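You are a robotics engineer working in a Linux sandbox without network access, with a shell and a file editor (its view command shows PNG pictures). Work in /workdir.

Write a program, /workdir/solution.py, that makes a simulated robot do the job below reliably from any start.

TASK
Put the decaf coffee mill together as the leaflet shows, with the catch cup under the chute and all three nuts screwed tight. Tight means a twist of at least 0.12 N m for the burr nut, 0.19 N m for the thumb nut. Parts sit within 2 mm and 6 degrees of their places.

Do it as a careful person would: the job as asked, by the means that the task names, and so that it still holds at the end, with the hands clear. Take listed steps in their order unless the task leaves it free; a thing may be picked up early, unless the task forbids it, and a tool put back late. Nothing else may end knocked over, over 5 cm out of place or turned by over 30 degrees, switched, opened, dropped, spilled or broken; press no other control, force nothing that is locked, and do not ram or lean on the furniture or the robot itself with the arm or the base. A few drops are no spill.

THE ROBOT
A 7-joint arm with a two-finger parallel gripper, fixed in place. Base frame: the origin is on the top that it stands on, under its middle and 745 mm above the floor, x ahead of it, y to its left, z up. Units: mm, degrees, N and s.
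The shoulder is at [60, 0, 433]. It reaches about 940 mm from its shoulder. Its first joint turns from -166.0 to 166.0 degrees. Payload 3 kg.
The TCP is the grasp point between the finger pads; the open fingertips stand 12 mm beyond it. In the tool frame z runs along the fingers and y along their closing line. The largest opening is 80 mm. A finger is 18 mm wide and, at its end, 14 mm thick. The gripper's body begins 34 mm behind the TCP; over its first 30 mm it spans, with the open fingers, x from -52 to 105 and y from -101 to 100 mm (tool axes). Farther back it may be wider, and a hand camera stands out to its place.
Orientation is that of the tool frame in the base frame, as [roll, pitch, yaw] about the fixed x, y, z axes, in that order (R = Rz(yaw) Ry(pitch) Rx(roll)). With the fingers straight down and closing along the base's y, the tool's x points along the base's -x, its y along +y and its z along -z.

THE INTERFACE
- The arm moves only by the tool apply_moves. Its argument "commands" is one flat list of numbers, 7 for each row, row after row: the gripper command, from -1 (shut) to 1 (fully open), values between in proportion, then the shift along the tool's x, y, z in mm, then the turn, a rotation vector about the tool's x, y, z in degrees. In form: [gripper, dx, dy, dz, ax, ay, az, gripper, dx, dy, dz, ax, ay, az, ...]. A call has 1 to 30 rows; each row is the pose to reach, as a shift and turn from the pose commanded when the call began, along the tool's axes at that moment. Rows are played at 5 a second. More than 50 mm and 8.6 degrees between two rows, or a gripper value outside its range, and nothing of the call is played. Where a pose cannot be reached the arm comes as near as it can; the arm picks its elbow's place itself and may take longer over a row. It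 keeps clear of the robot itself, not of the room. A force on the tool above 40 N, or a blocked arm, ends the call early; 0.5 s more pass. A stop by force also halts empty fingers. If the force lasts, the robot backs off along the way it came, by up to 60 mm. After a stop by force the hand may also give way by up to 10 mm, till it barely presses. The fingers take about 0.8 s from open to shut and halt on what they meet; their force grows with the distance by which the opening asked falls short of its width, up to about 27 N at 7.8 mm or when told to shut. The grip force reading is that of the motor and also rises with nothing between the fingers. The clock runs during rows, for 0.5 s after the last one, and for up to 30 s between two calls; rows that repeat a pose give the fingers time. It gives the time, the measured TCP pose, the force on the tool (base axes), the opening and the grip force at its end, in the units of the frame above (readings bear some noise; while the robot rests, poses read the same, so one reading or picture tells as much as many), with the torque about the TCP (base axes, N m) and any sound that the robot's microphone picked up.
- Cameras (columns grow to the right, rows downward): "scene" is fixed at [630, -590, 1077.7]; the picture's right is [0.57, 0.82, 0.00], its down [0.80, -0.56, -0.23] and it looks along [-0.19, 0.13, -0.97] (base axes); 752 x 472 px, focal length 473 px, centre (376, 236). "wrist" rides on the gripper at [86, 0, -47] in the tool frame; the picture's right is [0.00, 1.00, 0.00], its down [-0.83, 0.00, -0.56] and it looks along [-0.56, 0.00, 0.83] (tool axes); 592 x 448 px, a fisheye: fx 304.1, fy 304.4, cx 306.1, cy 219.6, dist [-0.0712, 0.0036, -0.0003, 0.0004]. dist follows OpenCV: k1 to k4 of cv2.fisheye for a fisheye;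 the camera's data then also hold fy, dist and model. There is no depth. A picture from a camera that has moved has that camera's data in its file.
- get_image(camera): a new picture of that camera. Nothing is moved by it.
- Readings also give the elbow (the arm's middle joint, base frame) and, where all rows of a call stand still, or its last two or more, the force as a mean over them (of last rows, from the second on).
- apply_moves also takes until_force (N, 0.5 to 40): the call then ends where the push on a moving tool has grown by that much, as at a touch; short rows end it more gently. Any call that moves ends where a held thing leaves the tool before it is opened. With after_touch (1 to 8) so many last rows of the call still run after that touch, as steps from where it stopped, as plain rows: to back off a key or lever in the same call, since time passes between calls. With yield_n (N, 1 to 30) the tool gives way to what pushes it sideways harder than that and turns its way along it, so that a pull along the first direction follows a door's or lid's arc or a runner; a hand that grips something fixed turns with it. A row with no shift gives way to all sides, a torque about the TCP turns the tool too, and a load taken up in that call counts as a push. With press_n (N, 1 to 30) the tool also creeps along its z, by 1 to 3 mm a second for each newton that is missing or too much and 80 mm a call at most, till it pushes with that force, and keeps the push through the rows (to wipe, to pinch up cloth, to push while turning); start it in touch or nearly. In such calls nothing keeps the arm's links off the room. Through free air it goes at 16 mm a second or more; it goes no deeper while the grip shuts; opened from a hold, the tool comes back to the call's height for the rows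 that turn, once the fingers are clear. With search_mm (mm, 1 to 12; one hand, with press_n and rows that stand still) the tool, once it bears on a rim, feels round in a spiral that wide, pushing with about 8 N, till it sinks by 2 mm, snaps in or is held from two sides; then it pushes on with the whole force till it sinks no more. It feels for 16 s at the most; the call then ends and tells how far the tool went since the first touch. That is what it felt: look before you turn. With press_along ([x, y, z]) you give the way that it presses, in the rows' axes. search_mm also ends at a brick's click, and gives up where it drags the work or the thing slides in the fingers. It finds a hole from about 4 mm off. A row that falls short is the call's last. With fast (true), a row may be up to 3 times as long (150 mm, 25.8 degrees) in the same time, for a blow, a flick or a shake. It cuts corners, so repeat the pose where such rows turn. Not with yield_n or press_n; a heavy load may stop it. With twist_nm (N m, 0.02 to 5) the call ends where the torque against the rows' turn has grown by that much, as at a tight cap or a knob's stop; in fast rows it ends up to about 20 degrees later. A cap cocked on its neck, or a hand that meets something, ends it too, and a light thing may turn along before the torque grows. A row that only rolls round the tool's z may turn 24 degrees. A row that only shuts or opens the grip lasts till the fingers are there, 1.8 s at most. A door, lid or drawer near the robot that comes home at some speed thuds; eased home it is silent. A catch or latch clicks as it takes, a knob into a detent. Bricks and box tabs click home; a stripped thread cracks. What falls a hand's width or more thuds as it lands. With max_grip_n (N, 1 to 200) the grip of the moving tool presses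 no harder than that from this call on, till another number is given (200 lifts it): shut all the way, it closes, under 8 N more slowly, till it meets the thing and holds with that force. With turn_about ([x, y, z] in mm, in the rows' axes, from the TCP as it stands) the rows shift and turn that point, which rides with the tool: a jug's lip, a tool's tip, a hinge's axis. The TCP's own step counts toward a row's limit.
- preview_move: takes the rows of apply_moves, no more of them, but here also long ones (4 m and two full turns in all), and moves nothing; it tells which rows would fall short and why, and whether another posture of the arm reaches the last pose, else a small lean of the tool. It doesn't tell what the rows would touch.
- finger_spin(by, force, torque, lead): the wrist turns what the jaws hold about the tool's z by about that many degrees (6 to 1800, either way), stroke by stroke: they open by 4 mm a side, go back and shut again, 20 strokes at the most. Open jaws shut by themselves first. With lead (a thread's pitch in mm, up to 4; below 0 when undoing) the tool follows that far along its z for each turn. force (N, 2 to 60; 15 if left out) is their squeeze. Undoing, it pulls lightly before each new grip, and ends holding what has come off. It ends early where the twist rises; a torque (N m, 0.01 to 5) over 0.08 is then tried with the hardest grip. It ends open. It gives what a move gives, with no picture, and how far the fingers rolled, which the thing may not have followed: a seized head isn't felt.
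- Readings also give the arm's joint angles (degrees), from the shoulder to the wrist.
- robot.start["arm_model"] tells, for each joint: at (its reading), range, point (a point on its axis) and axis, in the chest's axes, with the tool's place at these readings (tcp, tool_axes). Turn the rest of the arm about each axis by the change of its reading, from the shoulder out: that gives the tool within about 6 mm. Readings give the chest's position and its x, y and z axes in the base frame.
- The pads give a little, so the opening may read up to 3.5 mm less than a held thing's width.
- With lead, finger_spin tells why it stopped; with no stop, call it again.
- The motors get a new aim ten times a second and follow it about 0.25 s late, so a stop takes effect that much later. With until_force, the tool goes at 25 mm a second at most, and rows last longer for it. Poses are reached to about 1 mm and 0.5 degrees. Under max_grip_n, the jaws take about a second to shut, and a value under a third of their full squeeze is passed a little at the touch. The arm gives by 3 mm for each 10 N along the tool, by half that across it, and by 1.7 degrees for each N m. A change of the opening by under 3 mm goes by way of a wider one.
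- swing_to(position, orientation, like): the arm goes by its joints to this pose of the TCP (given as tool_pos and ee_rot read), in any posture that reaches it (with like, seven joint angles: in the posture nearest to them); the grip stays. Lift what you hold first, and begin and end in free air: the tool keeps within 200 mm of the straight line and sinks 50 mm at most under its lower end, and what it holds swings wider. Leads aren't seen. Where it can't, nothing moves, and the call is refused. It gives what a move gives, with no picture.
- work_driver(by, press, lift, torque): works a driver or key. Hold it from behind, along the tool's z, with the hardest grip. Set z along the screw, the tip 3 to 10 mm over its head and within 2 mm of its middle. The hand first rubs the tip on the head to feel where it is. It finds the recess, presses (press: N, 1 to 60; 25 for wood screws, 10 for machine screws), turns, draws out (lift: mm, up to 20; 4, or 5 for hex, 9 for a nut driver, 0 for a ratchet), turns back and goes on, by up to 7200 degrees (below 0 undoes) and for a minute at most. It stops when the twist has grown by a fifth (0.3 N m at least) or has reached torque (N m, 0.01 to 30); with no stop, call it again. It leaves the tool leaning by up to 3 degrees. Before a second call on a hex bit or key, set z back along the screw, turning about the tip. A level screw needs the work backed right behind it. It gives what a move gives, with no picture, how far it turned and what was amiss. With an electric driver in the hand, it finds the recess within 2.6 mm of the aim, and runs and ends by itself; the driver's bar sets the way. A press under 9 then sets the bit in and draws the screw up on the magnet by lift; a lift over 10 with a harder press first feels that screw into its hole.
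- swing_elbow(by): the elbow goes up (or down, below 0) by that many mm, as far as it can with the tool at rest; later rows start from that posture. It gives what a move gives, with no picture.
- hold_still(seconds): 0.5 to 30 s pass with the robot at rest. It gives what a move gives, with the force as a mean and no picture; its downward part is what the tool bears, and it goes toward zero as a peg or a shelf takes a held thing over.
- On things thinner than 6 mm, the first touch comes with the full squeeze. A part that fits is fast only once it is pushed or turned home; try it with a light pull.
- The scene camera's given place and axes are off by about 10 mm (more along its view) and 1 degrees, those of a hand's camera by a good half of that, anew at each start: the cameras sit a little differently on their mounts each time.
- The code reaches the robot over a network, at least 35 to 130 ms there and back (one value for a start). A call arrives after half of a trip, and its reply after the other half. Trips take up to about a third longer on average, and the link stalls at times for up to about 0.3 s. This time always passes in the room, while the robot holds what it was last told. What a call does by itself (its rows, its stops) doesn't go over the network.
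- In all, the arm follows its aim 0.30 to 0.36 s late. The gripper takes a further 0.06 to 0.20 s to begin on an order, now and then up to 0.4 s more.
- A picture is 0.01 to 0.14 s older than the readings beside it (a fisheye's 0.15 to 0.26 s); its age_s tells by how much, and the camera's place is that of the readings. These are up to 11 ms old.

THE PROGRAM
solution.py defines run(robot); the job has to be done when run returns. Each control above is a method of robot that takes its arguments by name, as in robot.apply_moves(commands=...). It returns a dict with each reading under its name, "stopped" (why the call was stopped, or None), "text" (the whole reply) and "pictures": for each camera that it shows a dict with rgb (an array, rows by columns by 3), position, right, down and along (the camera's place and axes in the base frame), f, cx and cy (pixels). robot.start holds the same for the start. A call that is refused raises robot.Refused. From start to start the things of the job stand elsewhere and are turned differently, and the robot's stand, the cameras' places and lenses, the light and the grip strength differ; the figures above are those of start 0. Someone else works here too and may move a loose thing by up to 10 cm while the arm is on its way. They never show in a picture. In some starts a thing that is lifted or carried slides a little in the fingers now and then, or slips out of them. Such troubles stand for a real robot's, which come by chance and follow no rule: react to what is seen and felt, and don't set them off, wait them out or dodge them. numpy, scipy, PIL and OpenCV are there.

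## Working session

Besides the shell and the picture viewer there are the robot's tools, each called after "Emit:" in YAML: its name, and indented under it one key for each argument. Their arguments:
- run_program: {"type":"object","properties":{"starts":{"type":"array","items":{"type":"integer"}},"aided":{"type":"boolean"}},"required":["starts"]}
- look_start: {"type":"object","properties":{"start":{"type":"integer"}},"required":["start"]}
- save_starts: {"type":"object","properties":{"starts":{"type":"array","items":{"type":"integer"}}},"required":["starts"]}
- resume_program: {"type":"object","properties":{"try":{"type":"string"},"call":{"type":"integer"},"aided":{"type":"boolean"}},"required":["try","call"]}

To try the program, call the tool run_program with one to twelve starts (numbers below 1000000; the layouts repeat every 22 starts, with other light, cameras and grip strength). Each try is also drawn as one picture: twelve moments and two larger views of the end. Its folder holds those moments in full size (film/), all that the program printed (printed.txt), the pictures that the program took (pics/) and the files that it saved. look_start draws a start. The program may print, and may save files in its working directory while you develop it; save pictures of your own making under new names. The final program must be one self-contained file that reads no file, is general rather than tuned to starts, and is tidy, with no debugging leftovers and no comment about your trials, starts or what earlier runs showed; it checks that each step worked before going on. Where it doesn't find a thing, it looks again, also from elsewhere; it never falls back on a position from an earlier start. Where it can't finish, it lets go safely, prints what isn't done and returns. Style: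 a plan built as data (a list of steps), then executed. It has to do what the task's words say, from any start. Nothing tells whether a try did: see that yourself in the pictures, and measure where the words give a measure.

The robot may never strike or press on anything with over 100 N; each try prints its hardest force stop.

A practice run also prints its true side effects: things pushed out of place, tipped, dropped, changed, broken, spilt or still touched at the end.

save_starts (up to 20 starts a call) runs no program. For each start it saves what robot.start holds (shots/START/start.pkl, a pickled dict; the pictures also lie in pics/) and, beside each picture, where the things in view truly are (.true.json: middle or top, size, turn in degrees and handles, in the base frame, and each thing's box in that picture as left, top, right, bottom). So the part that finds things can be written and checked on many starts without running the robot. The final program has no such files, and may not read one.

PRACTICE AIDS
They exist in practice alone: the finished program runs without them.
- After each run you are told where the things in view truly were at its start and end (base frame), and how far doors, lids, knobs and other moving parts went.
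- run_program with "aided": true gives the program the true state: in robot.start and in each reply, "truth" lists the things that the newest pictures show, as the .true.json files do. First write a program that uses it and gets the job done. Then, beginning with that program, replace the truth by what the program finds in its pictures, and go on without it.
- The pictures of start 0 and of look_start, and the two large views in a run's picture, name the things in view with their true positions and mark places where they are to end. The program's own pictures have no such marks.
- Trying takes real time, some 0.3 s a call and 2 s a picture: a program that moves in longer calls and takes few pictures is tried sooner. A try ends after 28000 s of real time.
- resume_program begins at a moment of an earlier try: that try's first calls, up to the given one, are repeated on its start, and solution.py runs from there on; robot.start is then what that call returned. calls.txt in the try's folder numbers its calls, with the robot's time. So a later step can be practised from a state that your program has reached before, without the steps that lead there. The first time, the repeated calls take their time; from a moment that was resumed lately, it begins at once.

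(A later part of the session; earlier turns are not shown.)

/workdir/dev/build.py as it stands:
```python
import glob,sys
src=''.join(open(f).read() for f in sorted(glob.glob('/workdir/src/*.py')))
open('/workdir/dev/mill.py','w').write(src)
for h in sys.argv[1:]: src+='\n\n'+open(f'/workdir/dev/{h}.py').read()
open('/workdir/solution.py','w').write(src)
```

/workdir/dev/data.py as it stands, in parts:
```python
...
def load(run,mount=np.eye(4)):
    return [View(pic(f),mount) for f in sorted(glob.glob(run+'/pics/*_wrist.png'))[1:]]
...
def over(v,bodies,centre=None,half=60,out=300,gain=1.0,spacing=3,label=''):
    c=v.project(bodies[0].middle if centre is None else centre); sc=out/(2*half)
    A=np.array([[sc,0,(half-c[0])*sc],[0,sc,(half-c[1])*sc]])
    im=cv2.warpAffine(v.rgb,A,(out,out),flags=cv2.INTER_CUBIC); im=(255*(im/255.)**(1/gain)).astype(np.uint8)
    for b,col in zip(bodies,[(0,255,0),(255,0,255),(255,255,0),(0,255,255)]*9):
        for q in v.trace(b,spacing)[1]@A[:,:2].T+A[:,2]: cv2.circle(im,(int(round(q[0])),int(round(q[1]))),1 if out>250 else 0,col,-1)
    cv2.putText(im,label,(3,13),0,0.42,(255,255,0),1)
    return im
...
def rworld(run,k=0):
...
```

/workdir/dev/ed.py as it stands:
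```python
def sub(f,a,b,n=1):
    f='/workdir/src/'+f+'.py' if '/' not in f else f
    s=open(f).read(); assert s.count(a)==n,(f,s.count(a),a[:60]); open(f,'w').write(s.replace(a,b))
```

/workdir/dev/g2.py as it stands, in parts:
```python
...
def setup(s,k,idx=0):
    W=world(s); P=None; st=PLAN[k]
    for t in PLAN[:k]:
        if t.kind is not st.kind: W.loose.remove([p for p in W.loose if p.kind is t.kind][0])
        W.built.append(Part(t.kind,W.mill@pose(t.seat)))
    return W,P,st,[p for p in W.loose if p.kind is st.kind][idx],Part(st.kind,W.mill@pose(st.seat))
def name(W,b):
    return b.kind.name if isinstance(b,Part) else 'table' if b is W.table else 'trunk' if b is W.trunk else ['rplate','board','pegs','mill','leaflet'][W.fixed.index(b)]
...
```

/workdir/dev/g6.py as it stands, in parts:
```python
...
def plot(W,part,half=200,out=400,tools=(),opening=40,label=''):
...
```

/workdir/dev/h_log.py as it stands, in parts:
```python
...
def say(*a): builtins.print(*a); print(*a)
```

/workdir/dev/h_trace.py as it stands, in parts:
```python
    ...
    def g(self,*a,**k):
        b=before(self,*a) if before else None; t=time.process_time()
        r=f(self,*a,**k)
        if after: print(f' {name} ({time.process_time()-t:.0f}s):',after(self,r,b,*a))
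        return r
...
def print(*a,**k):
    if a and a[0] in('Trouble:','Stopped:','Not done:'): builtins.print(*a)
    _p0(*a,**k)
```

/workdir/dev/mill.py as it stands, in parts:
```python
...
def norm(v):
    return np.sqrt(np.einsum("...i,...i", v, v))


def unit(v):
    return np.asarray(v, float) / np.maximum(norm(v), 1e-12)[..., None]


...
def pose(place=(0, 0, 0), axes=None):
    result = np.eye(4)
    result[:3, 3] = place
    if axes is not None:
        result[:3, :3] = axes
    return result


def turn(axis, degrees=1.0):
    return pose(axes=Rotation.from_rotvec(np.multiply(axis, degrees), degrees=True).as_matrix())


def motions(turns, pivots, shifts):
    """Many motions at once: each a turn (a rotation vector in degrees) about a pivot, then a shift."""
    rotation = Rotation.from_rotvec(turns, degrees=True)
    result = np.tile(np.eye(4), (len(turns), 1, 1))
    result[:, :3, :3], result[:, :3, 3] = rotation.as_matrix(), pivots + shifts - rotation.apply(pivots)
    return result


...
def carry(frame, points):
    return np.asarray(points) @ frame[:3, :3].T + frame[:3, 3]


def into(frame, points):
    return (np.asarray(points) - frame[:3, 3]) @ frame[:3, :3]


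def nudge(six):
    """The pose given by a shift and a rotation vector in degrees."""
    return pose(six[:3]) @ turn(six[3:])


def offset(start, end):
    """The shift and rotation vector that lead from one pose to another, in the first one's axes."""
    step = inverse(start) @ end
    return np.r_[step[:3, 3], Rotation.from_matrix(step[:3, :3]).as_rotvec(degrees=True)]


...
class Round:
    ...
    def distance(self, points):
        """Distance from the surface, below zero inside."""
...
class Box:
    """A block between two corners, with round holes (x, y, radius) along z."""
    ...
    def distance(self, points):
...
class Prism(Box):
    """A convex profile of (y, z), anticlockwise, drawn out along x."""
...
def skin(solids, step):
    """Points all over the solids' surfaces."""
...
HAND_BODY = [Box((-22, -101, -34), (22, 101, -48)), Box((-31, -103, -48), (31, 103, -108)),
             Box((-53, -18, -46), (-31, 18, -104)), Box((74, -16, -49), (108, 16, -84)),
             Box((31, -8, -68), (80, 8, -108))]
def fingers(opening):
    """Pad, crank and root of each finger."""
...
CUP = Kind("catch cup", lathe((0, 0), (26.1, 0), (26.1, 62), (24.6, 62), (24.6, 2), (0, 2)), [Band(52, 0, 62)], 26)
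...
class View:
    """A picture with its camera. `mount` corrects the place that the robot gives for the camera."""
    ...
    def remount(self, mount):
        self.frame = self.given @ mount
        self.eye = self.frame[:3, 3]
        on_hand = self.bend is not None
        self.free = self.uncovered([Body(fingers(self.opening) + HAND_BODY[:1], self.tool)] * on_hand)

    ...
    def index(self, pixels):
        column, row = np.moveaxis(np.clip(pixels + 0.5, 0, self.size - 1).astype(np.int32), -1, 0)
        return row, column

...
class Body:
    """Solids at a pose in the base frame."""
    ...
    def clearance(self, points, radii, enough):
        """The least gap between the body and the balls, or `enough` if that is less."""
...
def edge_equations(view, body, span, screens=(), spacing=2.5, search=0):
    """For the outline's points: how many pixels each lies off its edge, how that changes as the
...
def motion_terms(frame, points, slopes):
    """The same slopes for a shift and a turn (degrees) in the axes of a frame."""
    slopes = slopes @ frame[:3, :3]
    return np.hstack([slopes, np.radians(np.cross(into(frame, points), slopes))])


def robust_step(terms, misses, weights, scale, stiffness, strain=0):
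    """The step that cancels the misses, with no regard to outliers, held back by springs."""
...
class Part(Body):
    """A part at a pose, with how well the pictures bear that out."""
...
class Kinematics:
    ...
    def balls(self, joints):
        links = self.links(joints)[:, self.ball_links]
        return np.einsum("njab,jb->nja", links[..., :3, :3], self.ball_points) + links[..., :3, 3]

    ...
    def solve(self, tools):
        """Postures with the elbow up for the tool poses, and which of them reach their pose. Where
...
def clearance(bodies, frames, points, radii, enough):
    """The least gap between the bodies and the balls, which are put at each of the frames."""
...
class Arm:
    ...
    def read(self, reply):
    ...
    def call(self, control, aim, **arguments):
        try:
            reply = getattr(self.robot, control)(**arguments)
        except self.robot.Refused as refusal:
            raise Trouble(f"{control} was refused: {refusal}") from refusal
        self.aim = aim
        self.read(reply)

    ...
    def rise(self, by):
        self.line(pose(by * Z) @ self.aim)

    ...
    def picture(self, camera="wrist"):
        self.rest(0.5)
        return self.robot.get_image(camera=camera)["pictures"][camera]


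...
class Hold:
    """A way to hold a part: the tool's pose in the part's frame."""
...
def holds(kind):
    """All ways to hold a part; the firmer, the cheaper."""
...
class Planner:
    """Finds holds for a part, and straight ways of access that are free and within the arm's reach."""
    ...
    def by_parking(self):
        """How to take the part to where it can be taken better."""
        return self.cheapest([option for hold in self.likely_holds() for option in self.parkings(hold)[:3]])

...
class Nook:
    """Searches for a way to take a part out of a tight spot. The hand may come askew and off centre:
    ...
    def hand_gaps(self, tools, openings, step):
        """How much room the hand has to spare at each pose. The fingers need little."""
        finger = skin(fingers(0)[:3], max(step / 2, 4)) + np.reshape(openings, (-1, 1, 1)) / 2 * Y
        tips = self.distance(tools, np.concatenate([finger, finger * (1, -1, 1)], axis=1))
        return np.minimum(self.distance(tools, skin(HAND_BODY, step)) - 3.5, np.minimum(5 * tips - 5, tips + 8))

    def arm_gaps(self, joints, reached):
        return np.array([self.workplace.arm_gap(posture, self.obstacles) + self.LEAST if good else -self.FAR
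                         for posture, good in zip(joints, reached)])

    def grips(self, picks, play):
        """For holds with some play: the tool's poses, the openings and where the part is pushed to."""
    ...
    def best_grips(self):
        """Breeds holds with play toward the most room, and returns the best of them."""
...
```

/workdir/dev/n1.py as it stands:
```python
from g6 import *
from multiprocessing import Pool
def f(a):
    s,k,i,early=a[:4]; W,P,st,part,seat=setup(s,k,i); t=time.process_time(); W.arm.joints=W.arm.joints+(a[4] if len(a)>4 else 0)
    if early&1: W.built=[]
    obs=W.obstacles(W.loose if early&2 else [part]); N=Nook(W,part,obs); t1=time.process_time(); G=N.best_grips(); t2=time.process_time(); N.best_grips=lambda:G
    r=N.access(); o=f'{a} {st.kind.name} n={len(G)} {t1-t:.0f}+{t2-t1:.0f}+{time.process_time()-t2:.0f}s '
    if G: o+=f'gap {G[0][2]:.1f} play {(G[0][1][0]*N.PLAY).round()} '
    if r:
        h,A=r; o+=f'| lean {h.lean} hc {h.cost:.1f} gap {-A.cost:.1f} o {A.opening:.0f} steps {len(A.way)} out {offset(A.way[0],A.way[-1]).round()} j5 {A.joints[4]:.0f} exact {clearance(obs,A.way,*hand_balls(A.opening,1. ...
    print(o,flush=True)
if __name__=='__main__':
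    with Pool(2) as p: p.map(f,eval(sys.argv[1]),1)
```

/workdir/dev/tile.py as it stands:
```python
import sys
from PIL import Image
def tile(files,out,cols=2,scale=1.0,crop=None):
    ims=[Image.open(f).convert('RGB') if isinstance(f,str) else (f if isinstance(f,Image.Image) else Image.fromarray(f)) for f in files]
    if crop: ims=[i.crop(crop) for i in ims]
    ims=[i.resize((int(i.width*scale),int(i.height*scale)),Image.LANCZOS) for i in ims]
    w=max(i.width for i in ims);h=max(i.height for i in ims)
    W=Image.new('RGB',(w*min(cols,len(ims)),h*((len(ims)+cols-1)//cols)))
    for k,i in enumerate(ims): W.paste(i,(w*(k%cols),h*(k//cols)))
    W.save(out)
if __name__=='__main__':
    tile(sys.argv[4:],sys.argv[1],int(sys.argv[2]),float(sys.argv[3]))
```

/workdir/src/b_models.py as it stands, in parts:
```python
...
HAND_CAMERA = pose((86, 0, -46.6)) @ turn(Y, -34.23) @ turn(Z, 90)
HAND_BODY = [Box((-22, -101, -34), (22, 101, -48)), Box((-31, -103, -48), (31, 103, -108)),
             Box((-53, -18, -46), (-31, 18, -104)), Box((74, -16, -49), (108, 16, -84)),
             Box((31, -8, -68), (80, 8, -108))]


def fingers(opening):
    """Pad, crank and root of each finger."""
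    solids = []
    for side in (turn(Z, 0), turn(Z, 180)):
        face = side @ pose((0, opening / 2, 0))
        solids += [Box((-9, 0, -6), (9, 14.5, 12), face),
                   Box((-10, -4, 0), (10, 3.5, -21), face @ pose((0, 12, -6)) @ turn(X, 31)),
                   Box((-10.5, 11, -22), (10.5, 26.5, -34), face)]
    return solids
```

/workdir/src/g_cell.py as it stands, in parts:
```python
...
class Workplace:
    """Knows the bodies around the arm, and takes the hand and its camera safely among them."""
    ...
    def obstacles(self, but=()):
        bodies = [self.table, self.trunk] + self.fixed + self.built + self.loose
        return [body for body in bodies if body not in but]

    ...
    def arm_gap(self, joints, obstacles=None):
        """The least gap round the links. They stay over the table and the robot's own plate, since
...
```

View /workdir/v/a.png

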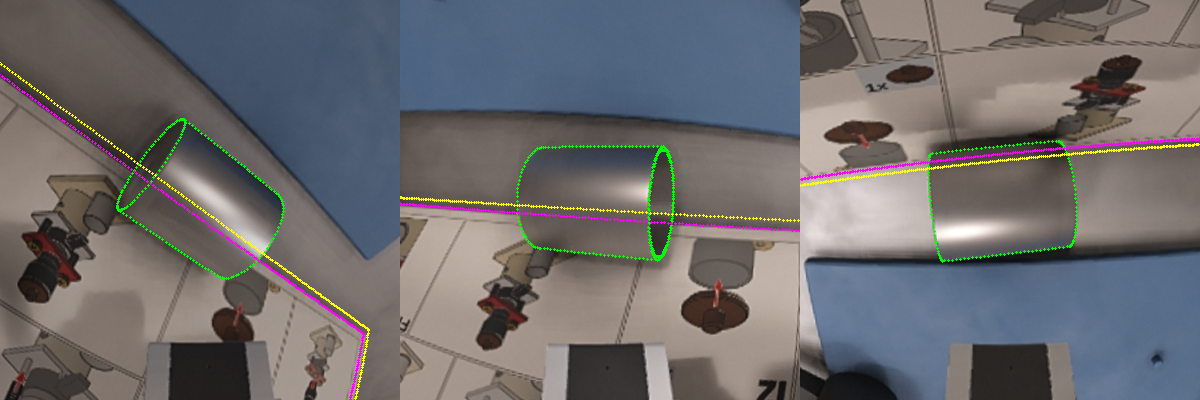

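```bash
cd /workdir; for r in runs/0*; do n=$(ls $r/pics/*scene.png 2>/dev/null | wc -l); [ $n -gt 1 ] && echo $r $n; done; cat dev/h_x2.py; ls runs/019_start43/film | head -20; python3 -c "
from PIL import Image; import glob
print({Image.open(f).size for f in glob.glob('runs/019_start43/film/*')})"
```

```text
runs/006_start16 7
def plan(W,x,y):
    o=[]
    for yaw in range(0,360,30):
      for l in (0,10,15,20):
        tool=W.mill@pose((x,y,34))@turn(X,l)@turn(Z,yaw)@turn(X,180)
        q,ok=W.kinematics.solve([tool,pose(40*Z)@tool])
        c=clearance([W.fixed[3]]+W.loose,pose(12*Z)@tool,*hand_balls(0,4),10); g=W.arm_gap(q)
        if ok.all() and c>0 and g>0: o.append((l,yaw,tool,q))
    return min(o,key=lambda a:a[0])
def run(robot):
    W=known(robot); P=Planner(W); arm=W.arm
    arm.grip(0)
    for (x,y) in ((0,-76),(-45,-95)):
        l,yaw,tool,q=plan(W,x,y)
        W.travel(pose(40*Z)@tool,q[1]); arm.line(pose(12*Z)@tool); arm.line(tool,0.5,until_force=3)
        say(x,y,l,'tip z',lowest(arm.tool[None],hand_balls(0,4)[0]),arm.stopped); W.view(); arm.rise(60)
00_0s.png
01_36s.png
02_79s.png
03_151s.png
04_249s.png
05_346s.png
06_485s.png
07_779s.png
08_1094s.png
09_1286s.png
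10_1585s.png
11_1816s.png
{(640, 400)}
```

```bash
cd /workdir; cat > dev/h_x3.py <<'EOF'
def run(robot):
    W=Workplace(robot); arm=W.arm; cam=robot.start['pictures']['scene']; eye=np.array(cam['position']); al=unit(cam['along'])
    c=eye+300*unit(al+(-0.25,0.25,0)); up=unit(eye-c); out=unit(np.cross(np.cross(up,c),up)); side=np.cross(up,out); res=[]
    arm.rise(150)
    for x,z in ((up,out),(side,out),(-up,out),(-side,out),(unit(up+side),out),(unit(-up+side),out),(out,up),(side,up),(-out,up)):
        R=np.array([x,np.cross(z,x),z]).T; T=pose(c,R)@pose((0,0,70))
        try:
            arm.call('swing_to',T,position=T[:3,3].tolist(),orientation=Rotation.from_matrix(R).as_euler('xyz',degrees=True).tolist())
            p=arm.picture('scene'); res.append((arm.tool,p,arm.joints))
        except Trouble as e: say(str(e)[:80])
    pickle.dump(res,open('hand.pkl','wb'))
EOF
python3 dev/build.py h_log h_x3
```

```text
(no output)
```

Emit:
run_program:
  starts: [0]
  aided: true

```text
start 0: the program ran to its end; ended at 40 s after 22 calls; force stops 0; side effects: none; picture: runs/020_start0/film.png
truly, at the start (base frame, mm): catch cup middle [486.0, -657.0, 38.0], turned 161.0 degrees; sweeper wheel middle [476.0, -523.0, 16.0], turned 22.0 degrees; cone burr middle [475.0, -254.0, 17.0], turned -123.0 degrees; burr chamber middle [315.0, -744.0, 24.0], turned 27.0 degrees; ring burr middle [193.0, -542.0, 23.0], turned 11.0 degrees; bridge plate middle [235.0, -210.0, 28.0], turned 90.0 degrees; spring middle [330.0, -118.0, 35.0], turned -18.0 degrees; spring middle [299.0, -282.0, 35.0], turned 64.0 degrees; hopper middle [245.0, -90.0, 52.0], turned 90.0 degrees; hopper lid middle [366.0, -48.0, 28.0], turned -134.0 degrees; burr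 nut middle [419.0, -372.0, 20.0], turned 147.0 degrees; thumb nut middle [443.0, -181.0, 19.0], turned 149.0 degrees; thumb nut middle [145.0, -371.0, 7.0], turned 4.0 degrees
truly, at the end (base frame, mm): catch cup middle [486.0, -657.0, 38.0], turned 161.0 degrees; sweeper wheel middle [476.0, -523.0, 16.0], turned 22.0 degrees; burr chamber middle [315.0, -744.0, 24.0], turned 27.0 degrees; ring burr middle [193.0, -542.0, 23.0], turned 11.0 degrees; burr nut middle [419.0, -372.0, 20.0], turned 147.0 degrees
swing_to was refused: it found no way there; nothing moved
swing_to was refused: it found no way there; nothing moved
swing_to was refused: it found no way there; nothing moved
```

```bash
cd /workdir; cat > dev/m8.py <<'EOF'
from data import *
res=pickle.load(open('/workdir/runs/020_start0/hand.pkl','rb'))
vs=[View(p) for _,p,_ in res]; mount=np.eye(4)
for span,search in ((6,24),(5,9),(4,3),(3,0),(2,0),(2,0)):
    rows=[]
    for v,(T,_,_) in zip(vs,res):
        P,S,m,w=edge_equations(v,Body(fingers(80)+HAND_BODY[:2],T),span,[],2,search); rows.append((-motion_terms(v.frame,P,S),m,w))
    t,m,w=map(np.concatenate,zip(*rows)); mount=mount@nudge(robust_step(t,m,w,.25*span,np.array([1,1,1,50,50,50])))
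    for v in vs: v.remount(mount)
print(offset(np.eye(4),mount))
tile([over(v,[Body(fingers(80)+HAND_BODY,T)],centre=carry(T,(10,0,-60)),half=200,out=500,gain=1.3,spacing=5) for v,(T,_,_) in zip(vs,res)],'/workdir/v/a.png',3)
EOF
python3 dev/m8.py
```

```text
[-1.09  2.74  5.85  0.65  0.46 -0.15]
```

View /workdir/v/a.png

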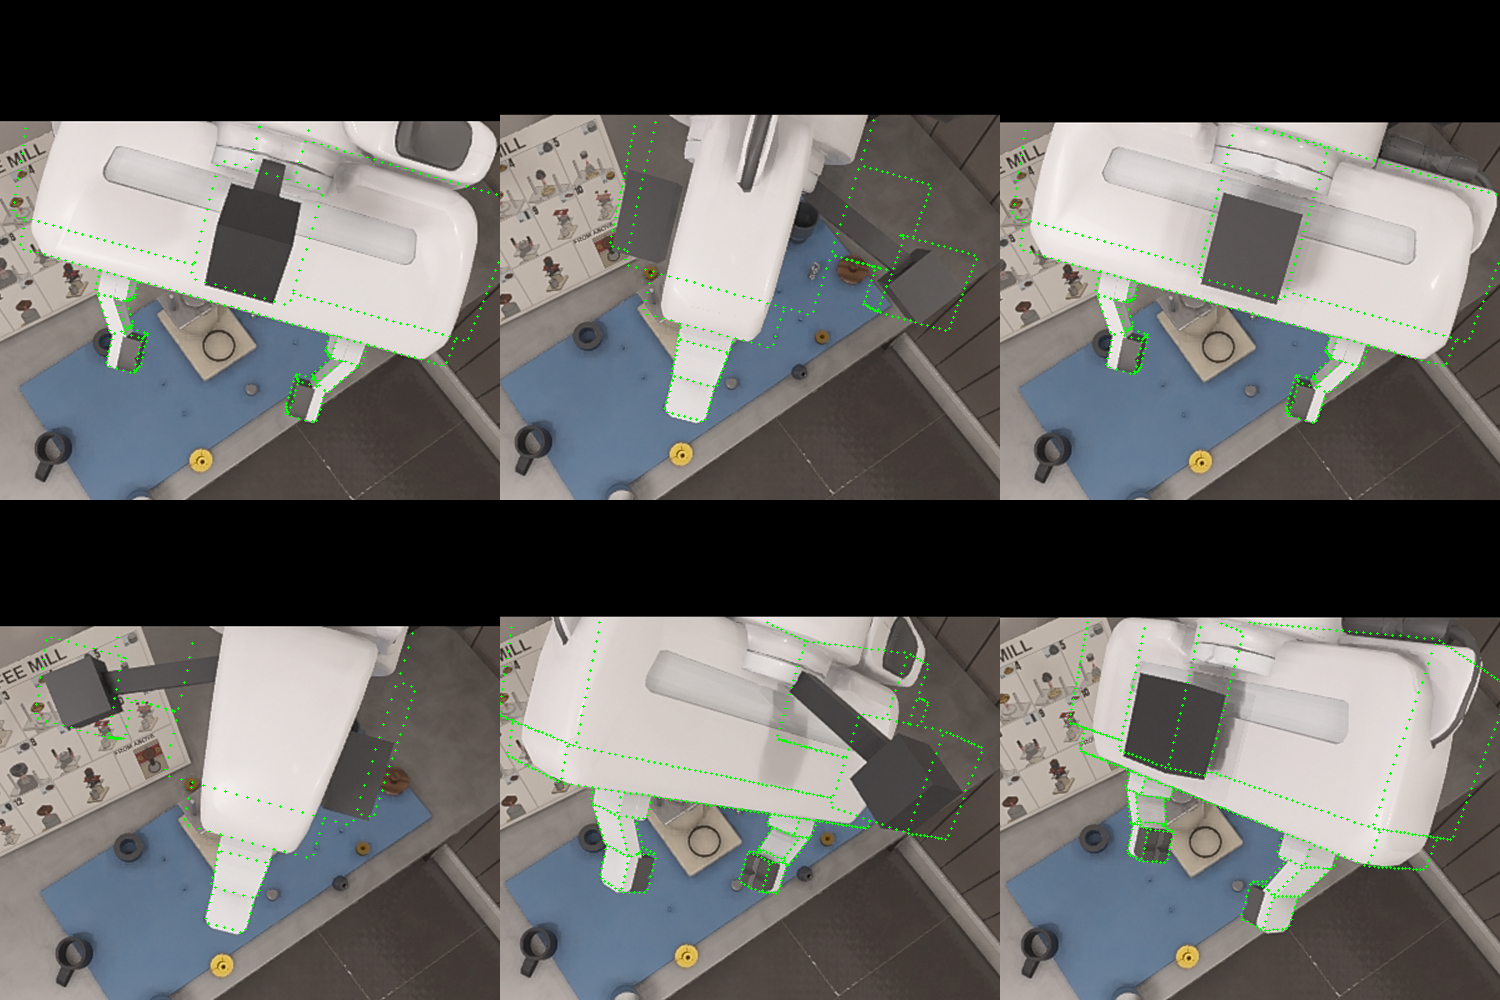

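```bash
cd /workdir; cat > /tmp/e.py <<'EOF'
import sys; sys.path.insert(0,'/workdir/dev')
from ed import sub
s=open('/workdir/src/b_models.py').read()
a=s.index('HAND_BODY = '); b=s.index('\n\ndef fingers')
s=s[:a]+'''HAND_BODY = [
    Box((-18, -100, -34), (18, 100, -96)),
    *(Box((0, -99, 0), (18, 99, -58), turn(Z, side) @ pose(-39 * Z) @ turn(Y, -6.5)) for side in (0, 180)),
    Box((-29, -40, -72), (29, 40, -104)), Box((-12, -104, -70), (12, -40, -126)), Box((-52, -17, -46), (-24, 17, -84)),
    Box((-16, -14, 1), (16, 14, -27), HAND_CAMERA), Box((0, -6, -6), (66, 6, 6), pose((28, 0, -92)) @ turn(Y, -26)),
]
'''+s[b:]
open('/workdir/src/b_models.py','w').write(s)
EOF
python3 /tmp/e.py; python3 dev/build.py h_log h_trace; sed -i 's/HAND_BODY\[:2\]/HAND_BODY/; s/centre=carry(T,(10,0,-60)),half=200,out=500,gain=1.3,spacing=5)/centre=carry(T,(10,0,-60)),half=200,out=500,gain=1.0,spacing=4)[110:440]/' dev/m8.py; python3 dev/m8.py
```

```text
[-0.95  2.26  5.09  0.58  0.44 -0.16]
```

View /workdir/v/a.png

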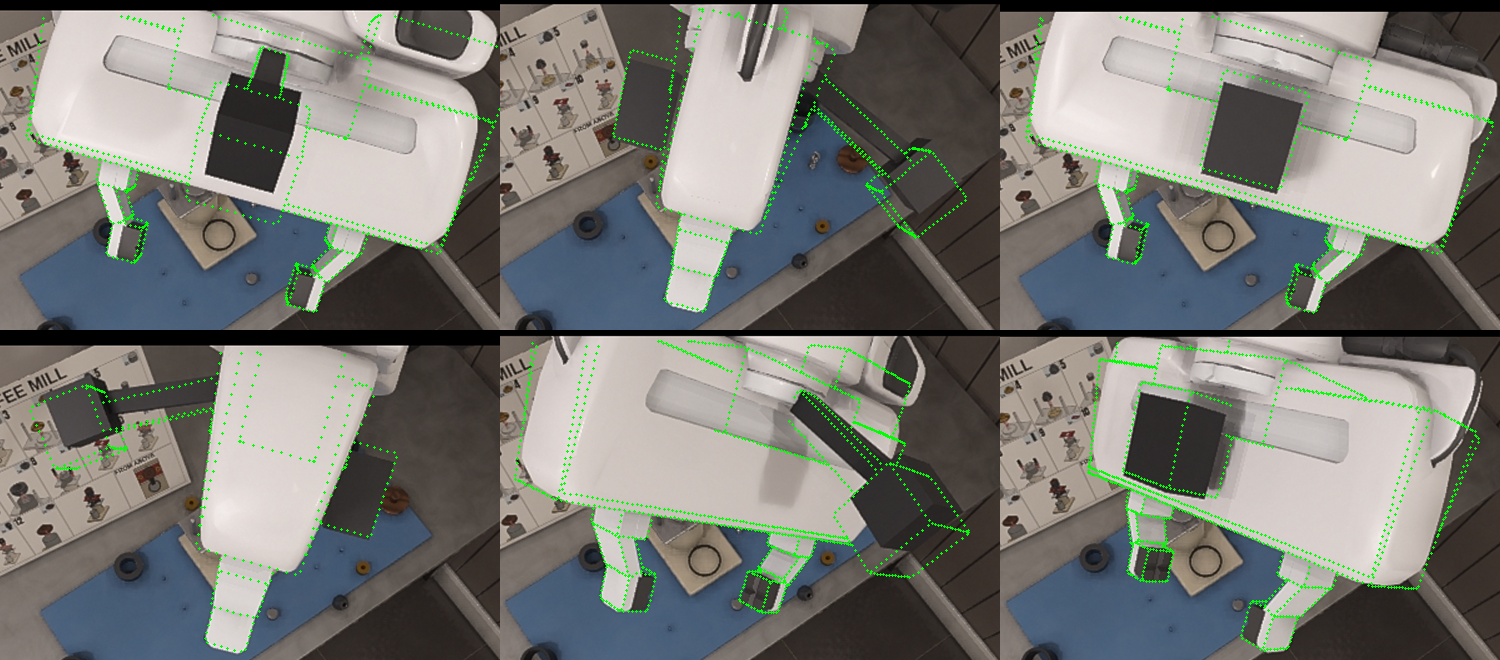

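```bash
cd /workdir; cat > /tmp/e.py <<'EOF'
import sys; sys.path.insert(0,'/workdir/dev')
from ed import sub
sub('b_models','Box((-16, -14, 1), (16, 14, -27), HAND_CAMERA)','Box((-15, -14, -3), (15, 14, -29), HAND_CAMERA)')
sub('b_models','LEAFLET_STAND = [Prism([(-100, 0), (100, 0), (56, 270)], 214)]','LEAFLET_STAND = [Prism([(-99, 0), (100, 0), (56, 269)], 211)]')
sub('f_arm','''@functools.lru_cache(maxsize=64)
def hand_balls''','''@functools.cache
def hand_skin(step):
    points = skin(HAND_BODY, step)
    return points[np.min([solid.distance(points) for solid in HAND_BODY], axis=0) > -0.5]


@functools.lru_cache(maxsize=64)
def hand_balls''')
sub('f_arm','skin(HAND_BODY, 1.5 * step + 3)','hand_skin(1.5 * step + 3)')
sub('h_grasp','skin(HAND_BODY, 3)','hand_skin(3)')
sub('h_grasp','skin(HAND_BODY, step)','hand_skin(step)')
sub('h_grasp','''                found.append(Hold(tool, band.width, lean, not lean and not aside, cost))
    return found
''','''                found.append(Hold(tool, band.width, lean, not lean and not aside, cost))
    return found + [hold for hold in end_holds(kind) if clearance(bulk, hold.tool, *hand_balls(hold.width + 3, 4), 1) > 0.3]


def end_holds(kind):
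    """The ways to hold a round part that lies on its side by its two ends."""
    if kind.keyed or kind.height > 70:
        return []
    radius = min(norm(kind.skin[np.abs(kind.skin[:, 2] - end) < 0.1, :2]).max() for end in (0, kind.height))
    return [Hold(pose(kind.middle) @ turn(X, side) @ pose((0, 0, depth - radius)), round(kind.height), 90, False, cost)
            for side in (-90, 90) for depth, cost in ((3, 3), (0, 3.3), (-3, 3.6))]
''')
EOF
python3 /tmp/e.py; python3 dev/build.py h_log h_trace; python3 dev/n1.py "[(8,9,0,1),(8,9,0,3),(8,9,0,3,1),(18,6,1,1),(18,6,1,3),(8,8,0,1)]"; python3 - <<'EOF'
import sys; sys.path.insert(0,'/workdir/dev')
from g6 import *
W,F=rworld('/workdir/runs/019_start25'); W.loose=[p for p in W.loose if p.kind is not CUP]
part=Part(CUP,pickle.load(open('v/cup25.pkl','rb'))); W.loose.append(part)
r=Planner(W,part).by_parking(); print(r and (r[0].width,r[0].cost,r[1].cost,r[1].opening,r[1].way[0].round(2)))
print([len(hand_balls(50,s)[0]) for s in (4,10,12)])
EOF
```

```text
(8, 9, 0, 1) thumb nut n=0 2+4+0s 
(8, 9, 0, 3) thumb nut n=0 2+4+0s 
(8, 9, 0, 3, 1) thumb nut n=0 1+4+0s 
(18, 6, 1, 1) spring n=0 1+4+0s 
(18, 6, 1, 3) spring n=40 1+4+0s gap 2.5 play [-45.  -0.  -2.  -2.   1.] | lean -40 hc 2.1 gap 2.5 o 31 steps 7 out [ -0.   3. -39.  -5.  -0.   3.] j5 -5 exact 0.7 part 0.3
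(8, 8, 0, 1) bridge plate n=40 2+7+1s gap 8.0 play [22.  0. -1. -0.  1.] | lean -10 hc 1.1 gap 8.0 o 75 steps 10 out [-11. -30. -34.  -2.  -2.  -7.] j5 -36 exact 5.8 part 2.0
(62, 3, np.float64(0.6142404531303185), 78, array([[  -0.55,   -0.77,   -0.32,  458.32],
       [  -0.67,    0.64,   -0.39, -191.71],
       [   0.5 ,   -0.  ,   -0.87,   46.08],
       [   0.  ,    0.  ,    0.  ,    1.  ]]))
[1954, 583, 424]
```

```bash
cd /workdir; cat > dev/n2.py <<'EOF'
from g6 import *
from multiprocessing import Pool
def f(seed):
    W,P,st,part,seat=setup(8,9,0); W.built=[]; obs=W.obstacles(W.loose); W.arm.joints=W.arm.joints+seed
    N=Nook(W,part,obs); ag=N.arm_gaps
    N.LEAST=-20; N.arm_gaps=lambda j,r: np.where(r,ag(j,r)+19,-30)
    picks,play,gap=N.best_grips()[0]; (T,),(o,),_=N.grips(picks,play); q,ok=W.kinematics.solve(T)
    P=hand_skin(2); s=''
    for b in obs:
        d=np.min([so.distance(into(b.frame,carry(T,P))) for so in b.solids],axis=0)
        if d.min()<10: s+=f' {name(W,b)} {d.min():.1f}@{P[d.argmin()].round()}'
    B=W.kinematics.balls(q)[0]
    print(f'gap {gap:.1f} play {(play[0]*N.PLAY).round()} lean {N.holds[picks[0]].lean} o {o:.0f} z {T[:3,2]} y {T[:3,1]} q {q[0].round()} arm {W.arm_gap(q,obs):.1f} tips {clearance(obs,T,skin(fingers(o),2),0,9):.1f}',s)
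    return plot(W,part,tools=[T],opening=o)
with Pool(2) as p: ims=p.map(f,[0,1,2,3])
Image.fromarray(np.hstack(ims)).save('/workdir/v/a.png')
EOF
python3 dev/n2.py | sed 's/  */ /g; s/\[ /[/g'
```

```text
gap -3.8 play [-8. 6. 3. 13. 0.] lean -25 o 59 z [-0.31 -0.22 -0.92] y [0.37 -0.92 0.1 ] q [30. 49. 4. 150. 134. -5. 58.] arm 3.0 tips 3.3 rplate -0.7@[-20. -99. -52.] board 9.8@[99. -15. -41.] mill -0.5@[99. 2. -41.] leaflet 1.6@[-18. 100. -34.]
gap -4.1 play [7. 5. 3. 12. 0.] lean -25 o 57 z [-0.32 -0.22 -0.92] y [0.37 -0.92 0.09] q [29. 49. 4. 150. 135. -5. 57.] arm 2.9 tips 3.5 rplate -0.8@[-20. -99. -52.] board 9.5@[99. -15. -41.] mill -0.8@[99. 4. -41.] leaflet 1.1@[-18. 100. -34.]
gap -4.1 play [-8. 5. 3. 5. 1.] lean -25 o 42 z [-0.32 -0.21 -0.92] y [0.37 -0.93 0.08] q [28. 49. 5. 149. 137. -6. 55.] arm 3.2 tips 1.0 rplate -0.1@[-20. -99. -52.] board 9.1@[99. -15. -41.] mill -0.9@[99. 9. -41.] leaflet 5.0@[-18. 100. -34.]
gap -3.9 play [8. 6. 3. 6. 1.] lean -25 o 44 z [-0.31 -0.23 -0.92] y [0.38 -0.92 0.1 ] q [31. 49. 4. 149. 136. -6. 58.] arm 5.4 tips 1.2 rplate -0.7@[-20. -99. -54.] board 8.8@[99. -15. -41.] mill -0.7@[99. 9. -41.] leaflet 6.9@[-18. 100. -34.]
```

Emit:
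look_start:
  start: 8

```text
time_s: 0.0
tool_pos: [471.3, -115.5, 331.1]
ee_rot: [-180.0, 0.0, -179.9]
contact_force: [-0.6, 0.5, -0.3]
wrist_torque: [-0.01, 0.01, -0.02]
gripper_width: 79.8
gripper_force: 0.0
joint angles: [13.1, -13.7, -29.3, 148.3, -9.6, 44.1, -8.6]
elbow: [63.7, -39.3, 759.9]
chest position: [0.2, -0.1, 432.8]
chest axes: [[1.0, 0.0004, 0.0], [-0.0004, 1.0, 0.0], [0.0, 0.0, 1.0]]
pictures: runs/021_start8/pics/000_scene.png, runs/021_start8/pics/000_wrist.png
```

View /workdir/v/a.png

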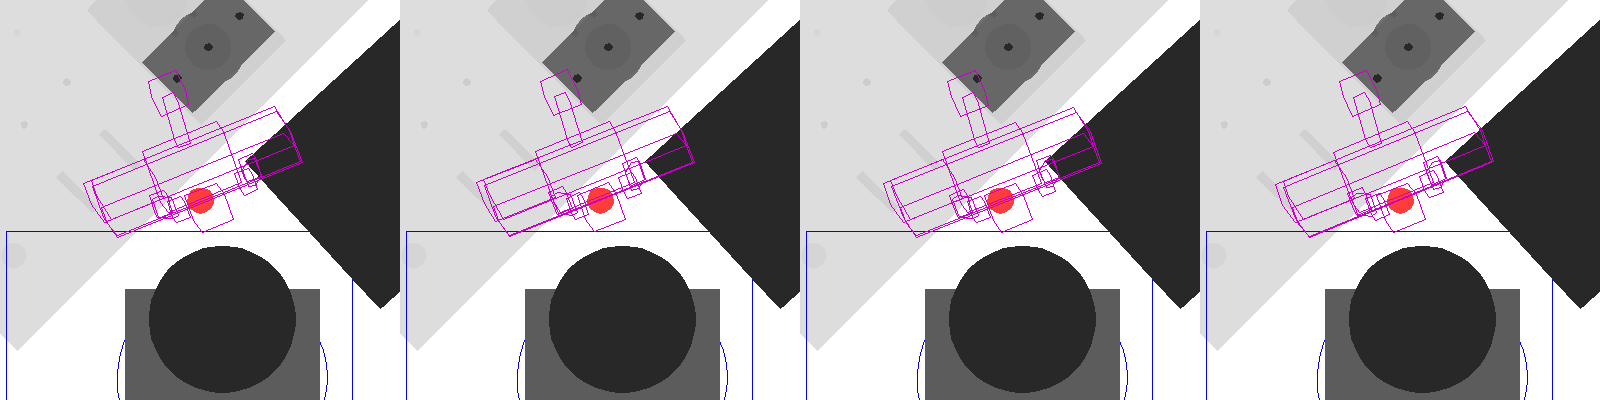

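View /workdir/runs/021_start8/pics/000_scene.png

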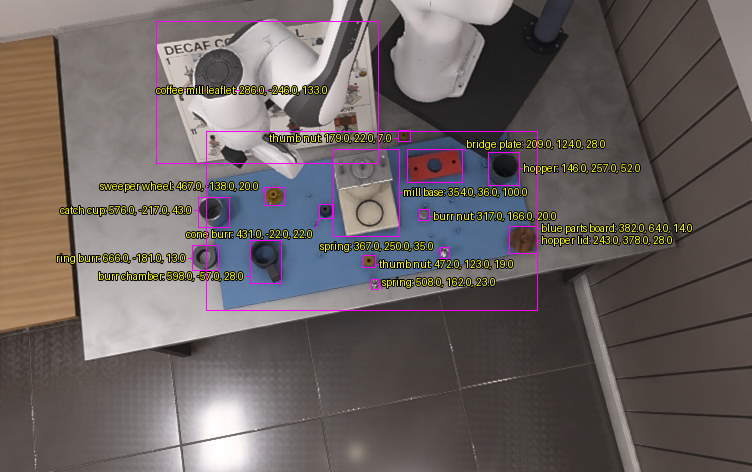

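```bash
cd /workdir; cat > /tmp/e.py <<'EOF'
import sys; sys.path.insert(0,'/workdir/dev')
from ed import sub
sub('h_grasp','''    PLAY = np.array([45, 15, 3, 26, 1])      # of the hand's skew, roll and lean, and its shifts aside and up

    def __init__(self, workplace, part, obstacles):
        self.workplace, self.part, self.obstacles = workplace, part, obstacles
''','''
    def __init__(self, workplace, part, obstacles):
        self.workplace, self.part, self.obstacles = workplace, part, obstacles
        round_from_above = not part.kind.keyed and not 20 < part.tilt < 160
        # The play of the hand's skew, roll and lean and of its shifts aside, up and ahead, and their prices.
        self.play = np.array([45, 15, 3, 26, 1, 0.27 * part.kind.bands[0].width * round_from_above])
        self.prices = np.array([2 * (not round_from_above), 3, 0, 2.5, 0, 4])
''')
sub('h_grasp','''(skew, roll, lean, aside, up) = self.tools[picks], (play * self.PLAY).T[..., None]''','''(skew, roll, lean, aside, up, ahead) = self.tools[picks], (play * self.play).T[..., None]''')
sub('h_grasp','''        tools = push @ motions(roll * np.cross(closing, Z) + lean * closing, pads, up * Z) @ tools
''','''        shifts = up * Z + ahead * tools[:, 2:3, 2] ** 2 * tools[:, :3, 0]
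        tools = push @ motions(roll * np.cross(closing, Z) + lean * closing, pads, shifts) @ tools
''')
sub('h_grasp','''(len(picks), 5)) * self.random.choice((0.2, 1), (len(picks), 5))''','''(len(picks), 6)) * self.random.choice((0.2, 1), (len(picks), 6))''')
sub('h_grasp','(0.4, 1, 2, 0.6, 2)','(0.4, 1, 2, 0.6, 2, 2)')
sub('h_grasp','''        prices = 2 * (self.part.kind.keyed or 20 < self.part.tilt < 160), 3, 0, 2.5, 0
''','')
sub('h_grasp','np.abs(play) @ prices','np.abs(play) @ self.prices')
EOF
python3 /tmp/e.py; sed -i 's/N.PLAY/N.play/' dev/n1.py dev/n2.py; python3 dev/build.py h_log h_trace; python3 dev/n2.py | sed 's/  */ /g; s/\[ /[/g';  python3 dev/n1.py "[(8,9,0,1),(8,9,0,3),(8,9,0,3,1),(8,9,0,3,2)]"
```

```text
gap -5.4 play [-18. -2. 3. 15. -0. 3.] lean 40 o 59 z [-0.59 -0.33 -0.73] y [-0.46 0.89 -0.03] q [26. 41. -3. 162. -7. 19. 4.] arm -3.9 tips -0.2 trunk 0.0@[99. 15. -41.] rplate -1.3@[20. 99. -52.] board 6.3@[-52. 17. -46.] pegs 6.1@[-41. 17. -46.] mill -2.7@[1. -54. -126.]
gap -3.3 play [-23. 5. 1. 13. 1. 0.] lean -20 o 57 z [-0.28 -0.2 -0.94] y [0.38 -0.92 0.08] q [35. 48. 0. 151. 134. -0. 60.] arm 5.8 tips 0.3 rplate -0.3@[-20. -99. -54.] mill 0.2@[99. 2. -41.] leaflet 0.5@[-18. 100. -34.]
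gap -2.5 play [-8. 4. -1. 9. 1. 5.] lean -20 o 50 z [-0.3 -0.19 -0.93] y [0.37 -0.93 0.07] q [29. 48. 4. 150. 134. -4. 57.] arm 2.7 tips 0.8 rplate 0.8@[-19. -99. -48.] mill 1.1@[99. 2. -41.] leaflet 2.5@[-18. 100. -34.]
gap -3.4 play [38. 5. 0. 14. 1. 3.] lean -20 o 58 z [-0.28 -0.2 -0.94] y [0.38 -0.92 0.08] q [35. 48. 0. 151. 134. -1. 60.] arm 5.3 tips 0.5 rplate -0.3@[-20. -99. -54.] mill 0.1@[99. 2. -41.] leaflet 0.5@[-18. 100. -34.]
(8, 9, 0, 3) thumb nut n=0 2+4+0s 
(8, 9, 0, 1) thumb nut n=0 2+4+0s 
(8, 9, 0, 3, 1) thumb nut n=0 1+4+0s 
(8, 9, 0, 3, 2) thumb nut n=0 1+4+0s 
```

```bash
cd /workdir; cat > dev/n3.py <<'EOF'
from g6 import *
from multiprocessing import Pool
def f(a):
    off,depth,mode=a
    W,P,st,part,seat=setup(8,9,0); W.built=[]; obs=W.obstacles(W.loose); N=Nook(W,part,obs); rg=np.random.default_rng(0)
    def tools(x):
        T=np.array([pose(part.middle*(1,1,0))@turn(Z,y)@pose((off,s,14-depth))@turn(X,r)@turn(X,180)@turn(Y,-l)@pose((9,0,-12))@turn(Z,mode) for y,s,r,l in x]); return T
    x=rg.uniform((-10,-25,-20,0),(70,25,20,65),(3000,4))
    for sp in (4,3,2,1,1,.5,.3,0):
        T=tools(x); o=30+2*np.abs(x[:,1]); g=np.minimum(N.distance(T,hand_skin(3)),N.hand_gaps(T,o,12)+7); k=np.argsort(-g)[:150]; x,g,T,o=x[k],g[k],T[k],o[k]
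        q,ok=W.kinematics.solve(T); g=np.minimum(g,N.arm_gaps(q,ok)+6); k=np.argsort(-g)[:20]; x,g,T,o,q=x[k],g[k],T[k],o[k],q[k]
        if sp: x=np.vstack([x,np.tile(x,(20,1))+rg.normal(0,sp,(400,4))]); x[:,1]=x[:,1].clip(-25,25)
    P=hand_skin(2); s=''
    for b in obs:
        d=np.min([so.distance(into(b.frame,carry(T[0],P))) for so in b.solids],axis=0)
        if d.min()<10: s+=f' {name(W,b)} {d.min():.1f}@{P[d.argmin()].round()}'
        d=np.min([so.distance(into(b.frame,W.kinematics.balls(q[0])[0])) for so in b.solids],axis=0)-W.kinematics.ball_radii
        if d[4:].min()<10: s+=f' ARM {name(W,b)} {d[4:].min():.1f}#{d[4:].argmin()+4}'
    print(a,x[0].round(),g[0].round(1),q[0].round(),s,flush=True)
with Pool(2) as p: p.map(f,[(o,d,m) for m in (0,180) for o,d in ((-2,4.5),(2,4),(4,3),(8,0))],1)
EOF
python3 dev/n3.py | sed 's/  */ /g; s/\[ /[/g'
```

```text
(-2, 4.5, 0) [27. -13. 4. 18.] -0.1 [14. 45. -5. 172. -5. -18. -193.] ARM trunk -1.2#10 rplate -0.7@[-18. -100. -40.] mill -0.4@[92. 15. -77.] ARM mill -4.4#12 leaflet 2.2@[-18. 100. -34.]
(2, 4, 0) [30. -16. 7. 15.] -1.6 [10. 45. -7. 172. -15. -21. -194.] ARM trunk -1.4#10 rplate -1.9@[-18. -100. -36.] mill -1.6@[95. 15. -75.] ARM mill -0.0#13 leaflet 4.8@[-18. 100. -34.]
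(4, 3, 0) [19. 22. 8. 14.] -0.1 [14. 48. -9. 172. -26. -26. -171.] ARM trunk -21.3#9 rplate -0.1@[-52. -17. -46.] ARM mill 8.6#12 leaflet -0.0@[-18. 100. -34.]
(8, 0, 0) [19. 18. 7. 16.] 6.0 [13. 45. -7. 172. -23. -21. -172.] ARM trunk -8.3#9 rplate 6.1@[-52. -17. -46.] mill 8.3@[92. 15. -77.] ARM mill 1.1#12 leaflet 6.0@[-18. 100. -34.]
(2, 4, 180) [39. -17. -2. 27.] -4.3 [36. 43. -11. 169. -4. -6. -9.] trunk 3.2@[114. 15. -63.] rplate -4.3@[20. 99. -56.] mill -4.1@[-24. -89. -95.] ARM mill -7.3#12
(-2, 4.5, 180) [34. -2. -0. 33.] -2.2 [32. 42. -8. 166. -7. 4. -3.] trunk -1.6@[99. 15. -41.] rplate -2.9@[20. 99. -54.] mill -3.2@[-10. -88. -126.] ARM mill -7.1#12
(4, 3, 180) [40. -16. -0. 25.] -4.5 [34. 43. -10. 169. -2. -7. -12.] trunk 4.3@[114. 15. -63.] rplate -4.9@[20. 99. -52.] mill -4.5@[-24. -89. -95.] ARM mill -9.0#12
(8, 0, 180) [43. -24. 2. 19.] -4.8 [25. 43. -6. 171. 3. -16. -26.] ARM trunk 9.2#10 rplate -5.4@[18. 100. -44.] mill -4.3@[-24. -81. -95.] ARM mill -9.7#12
```

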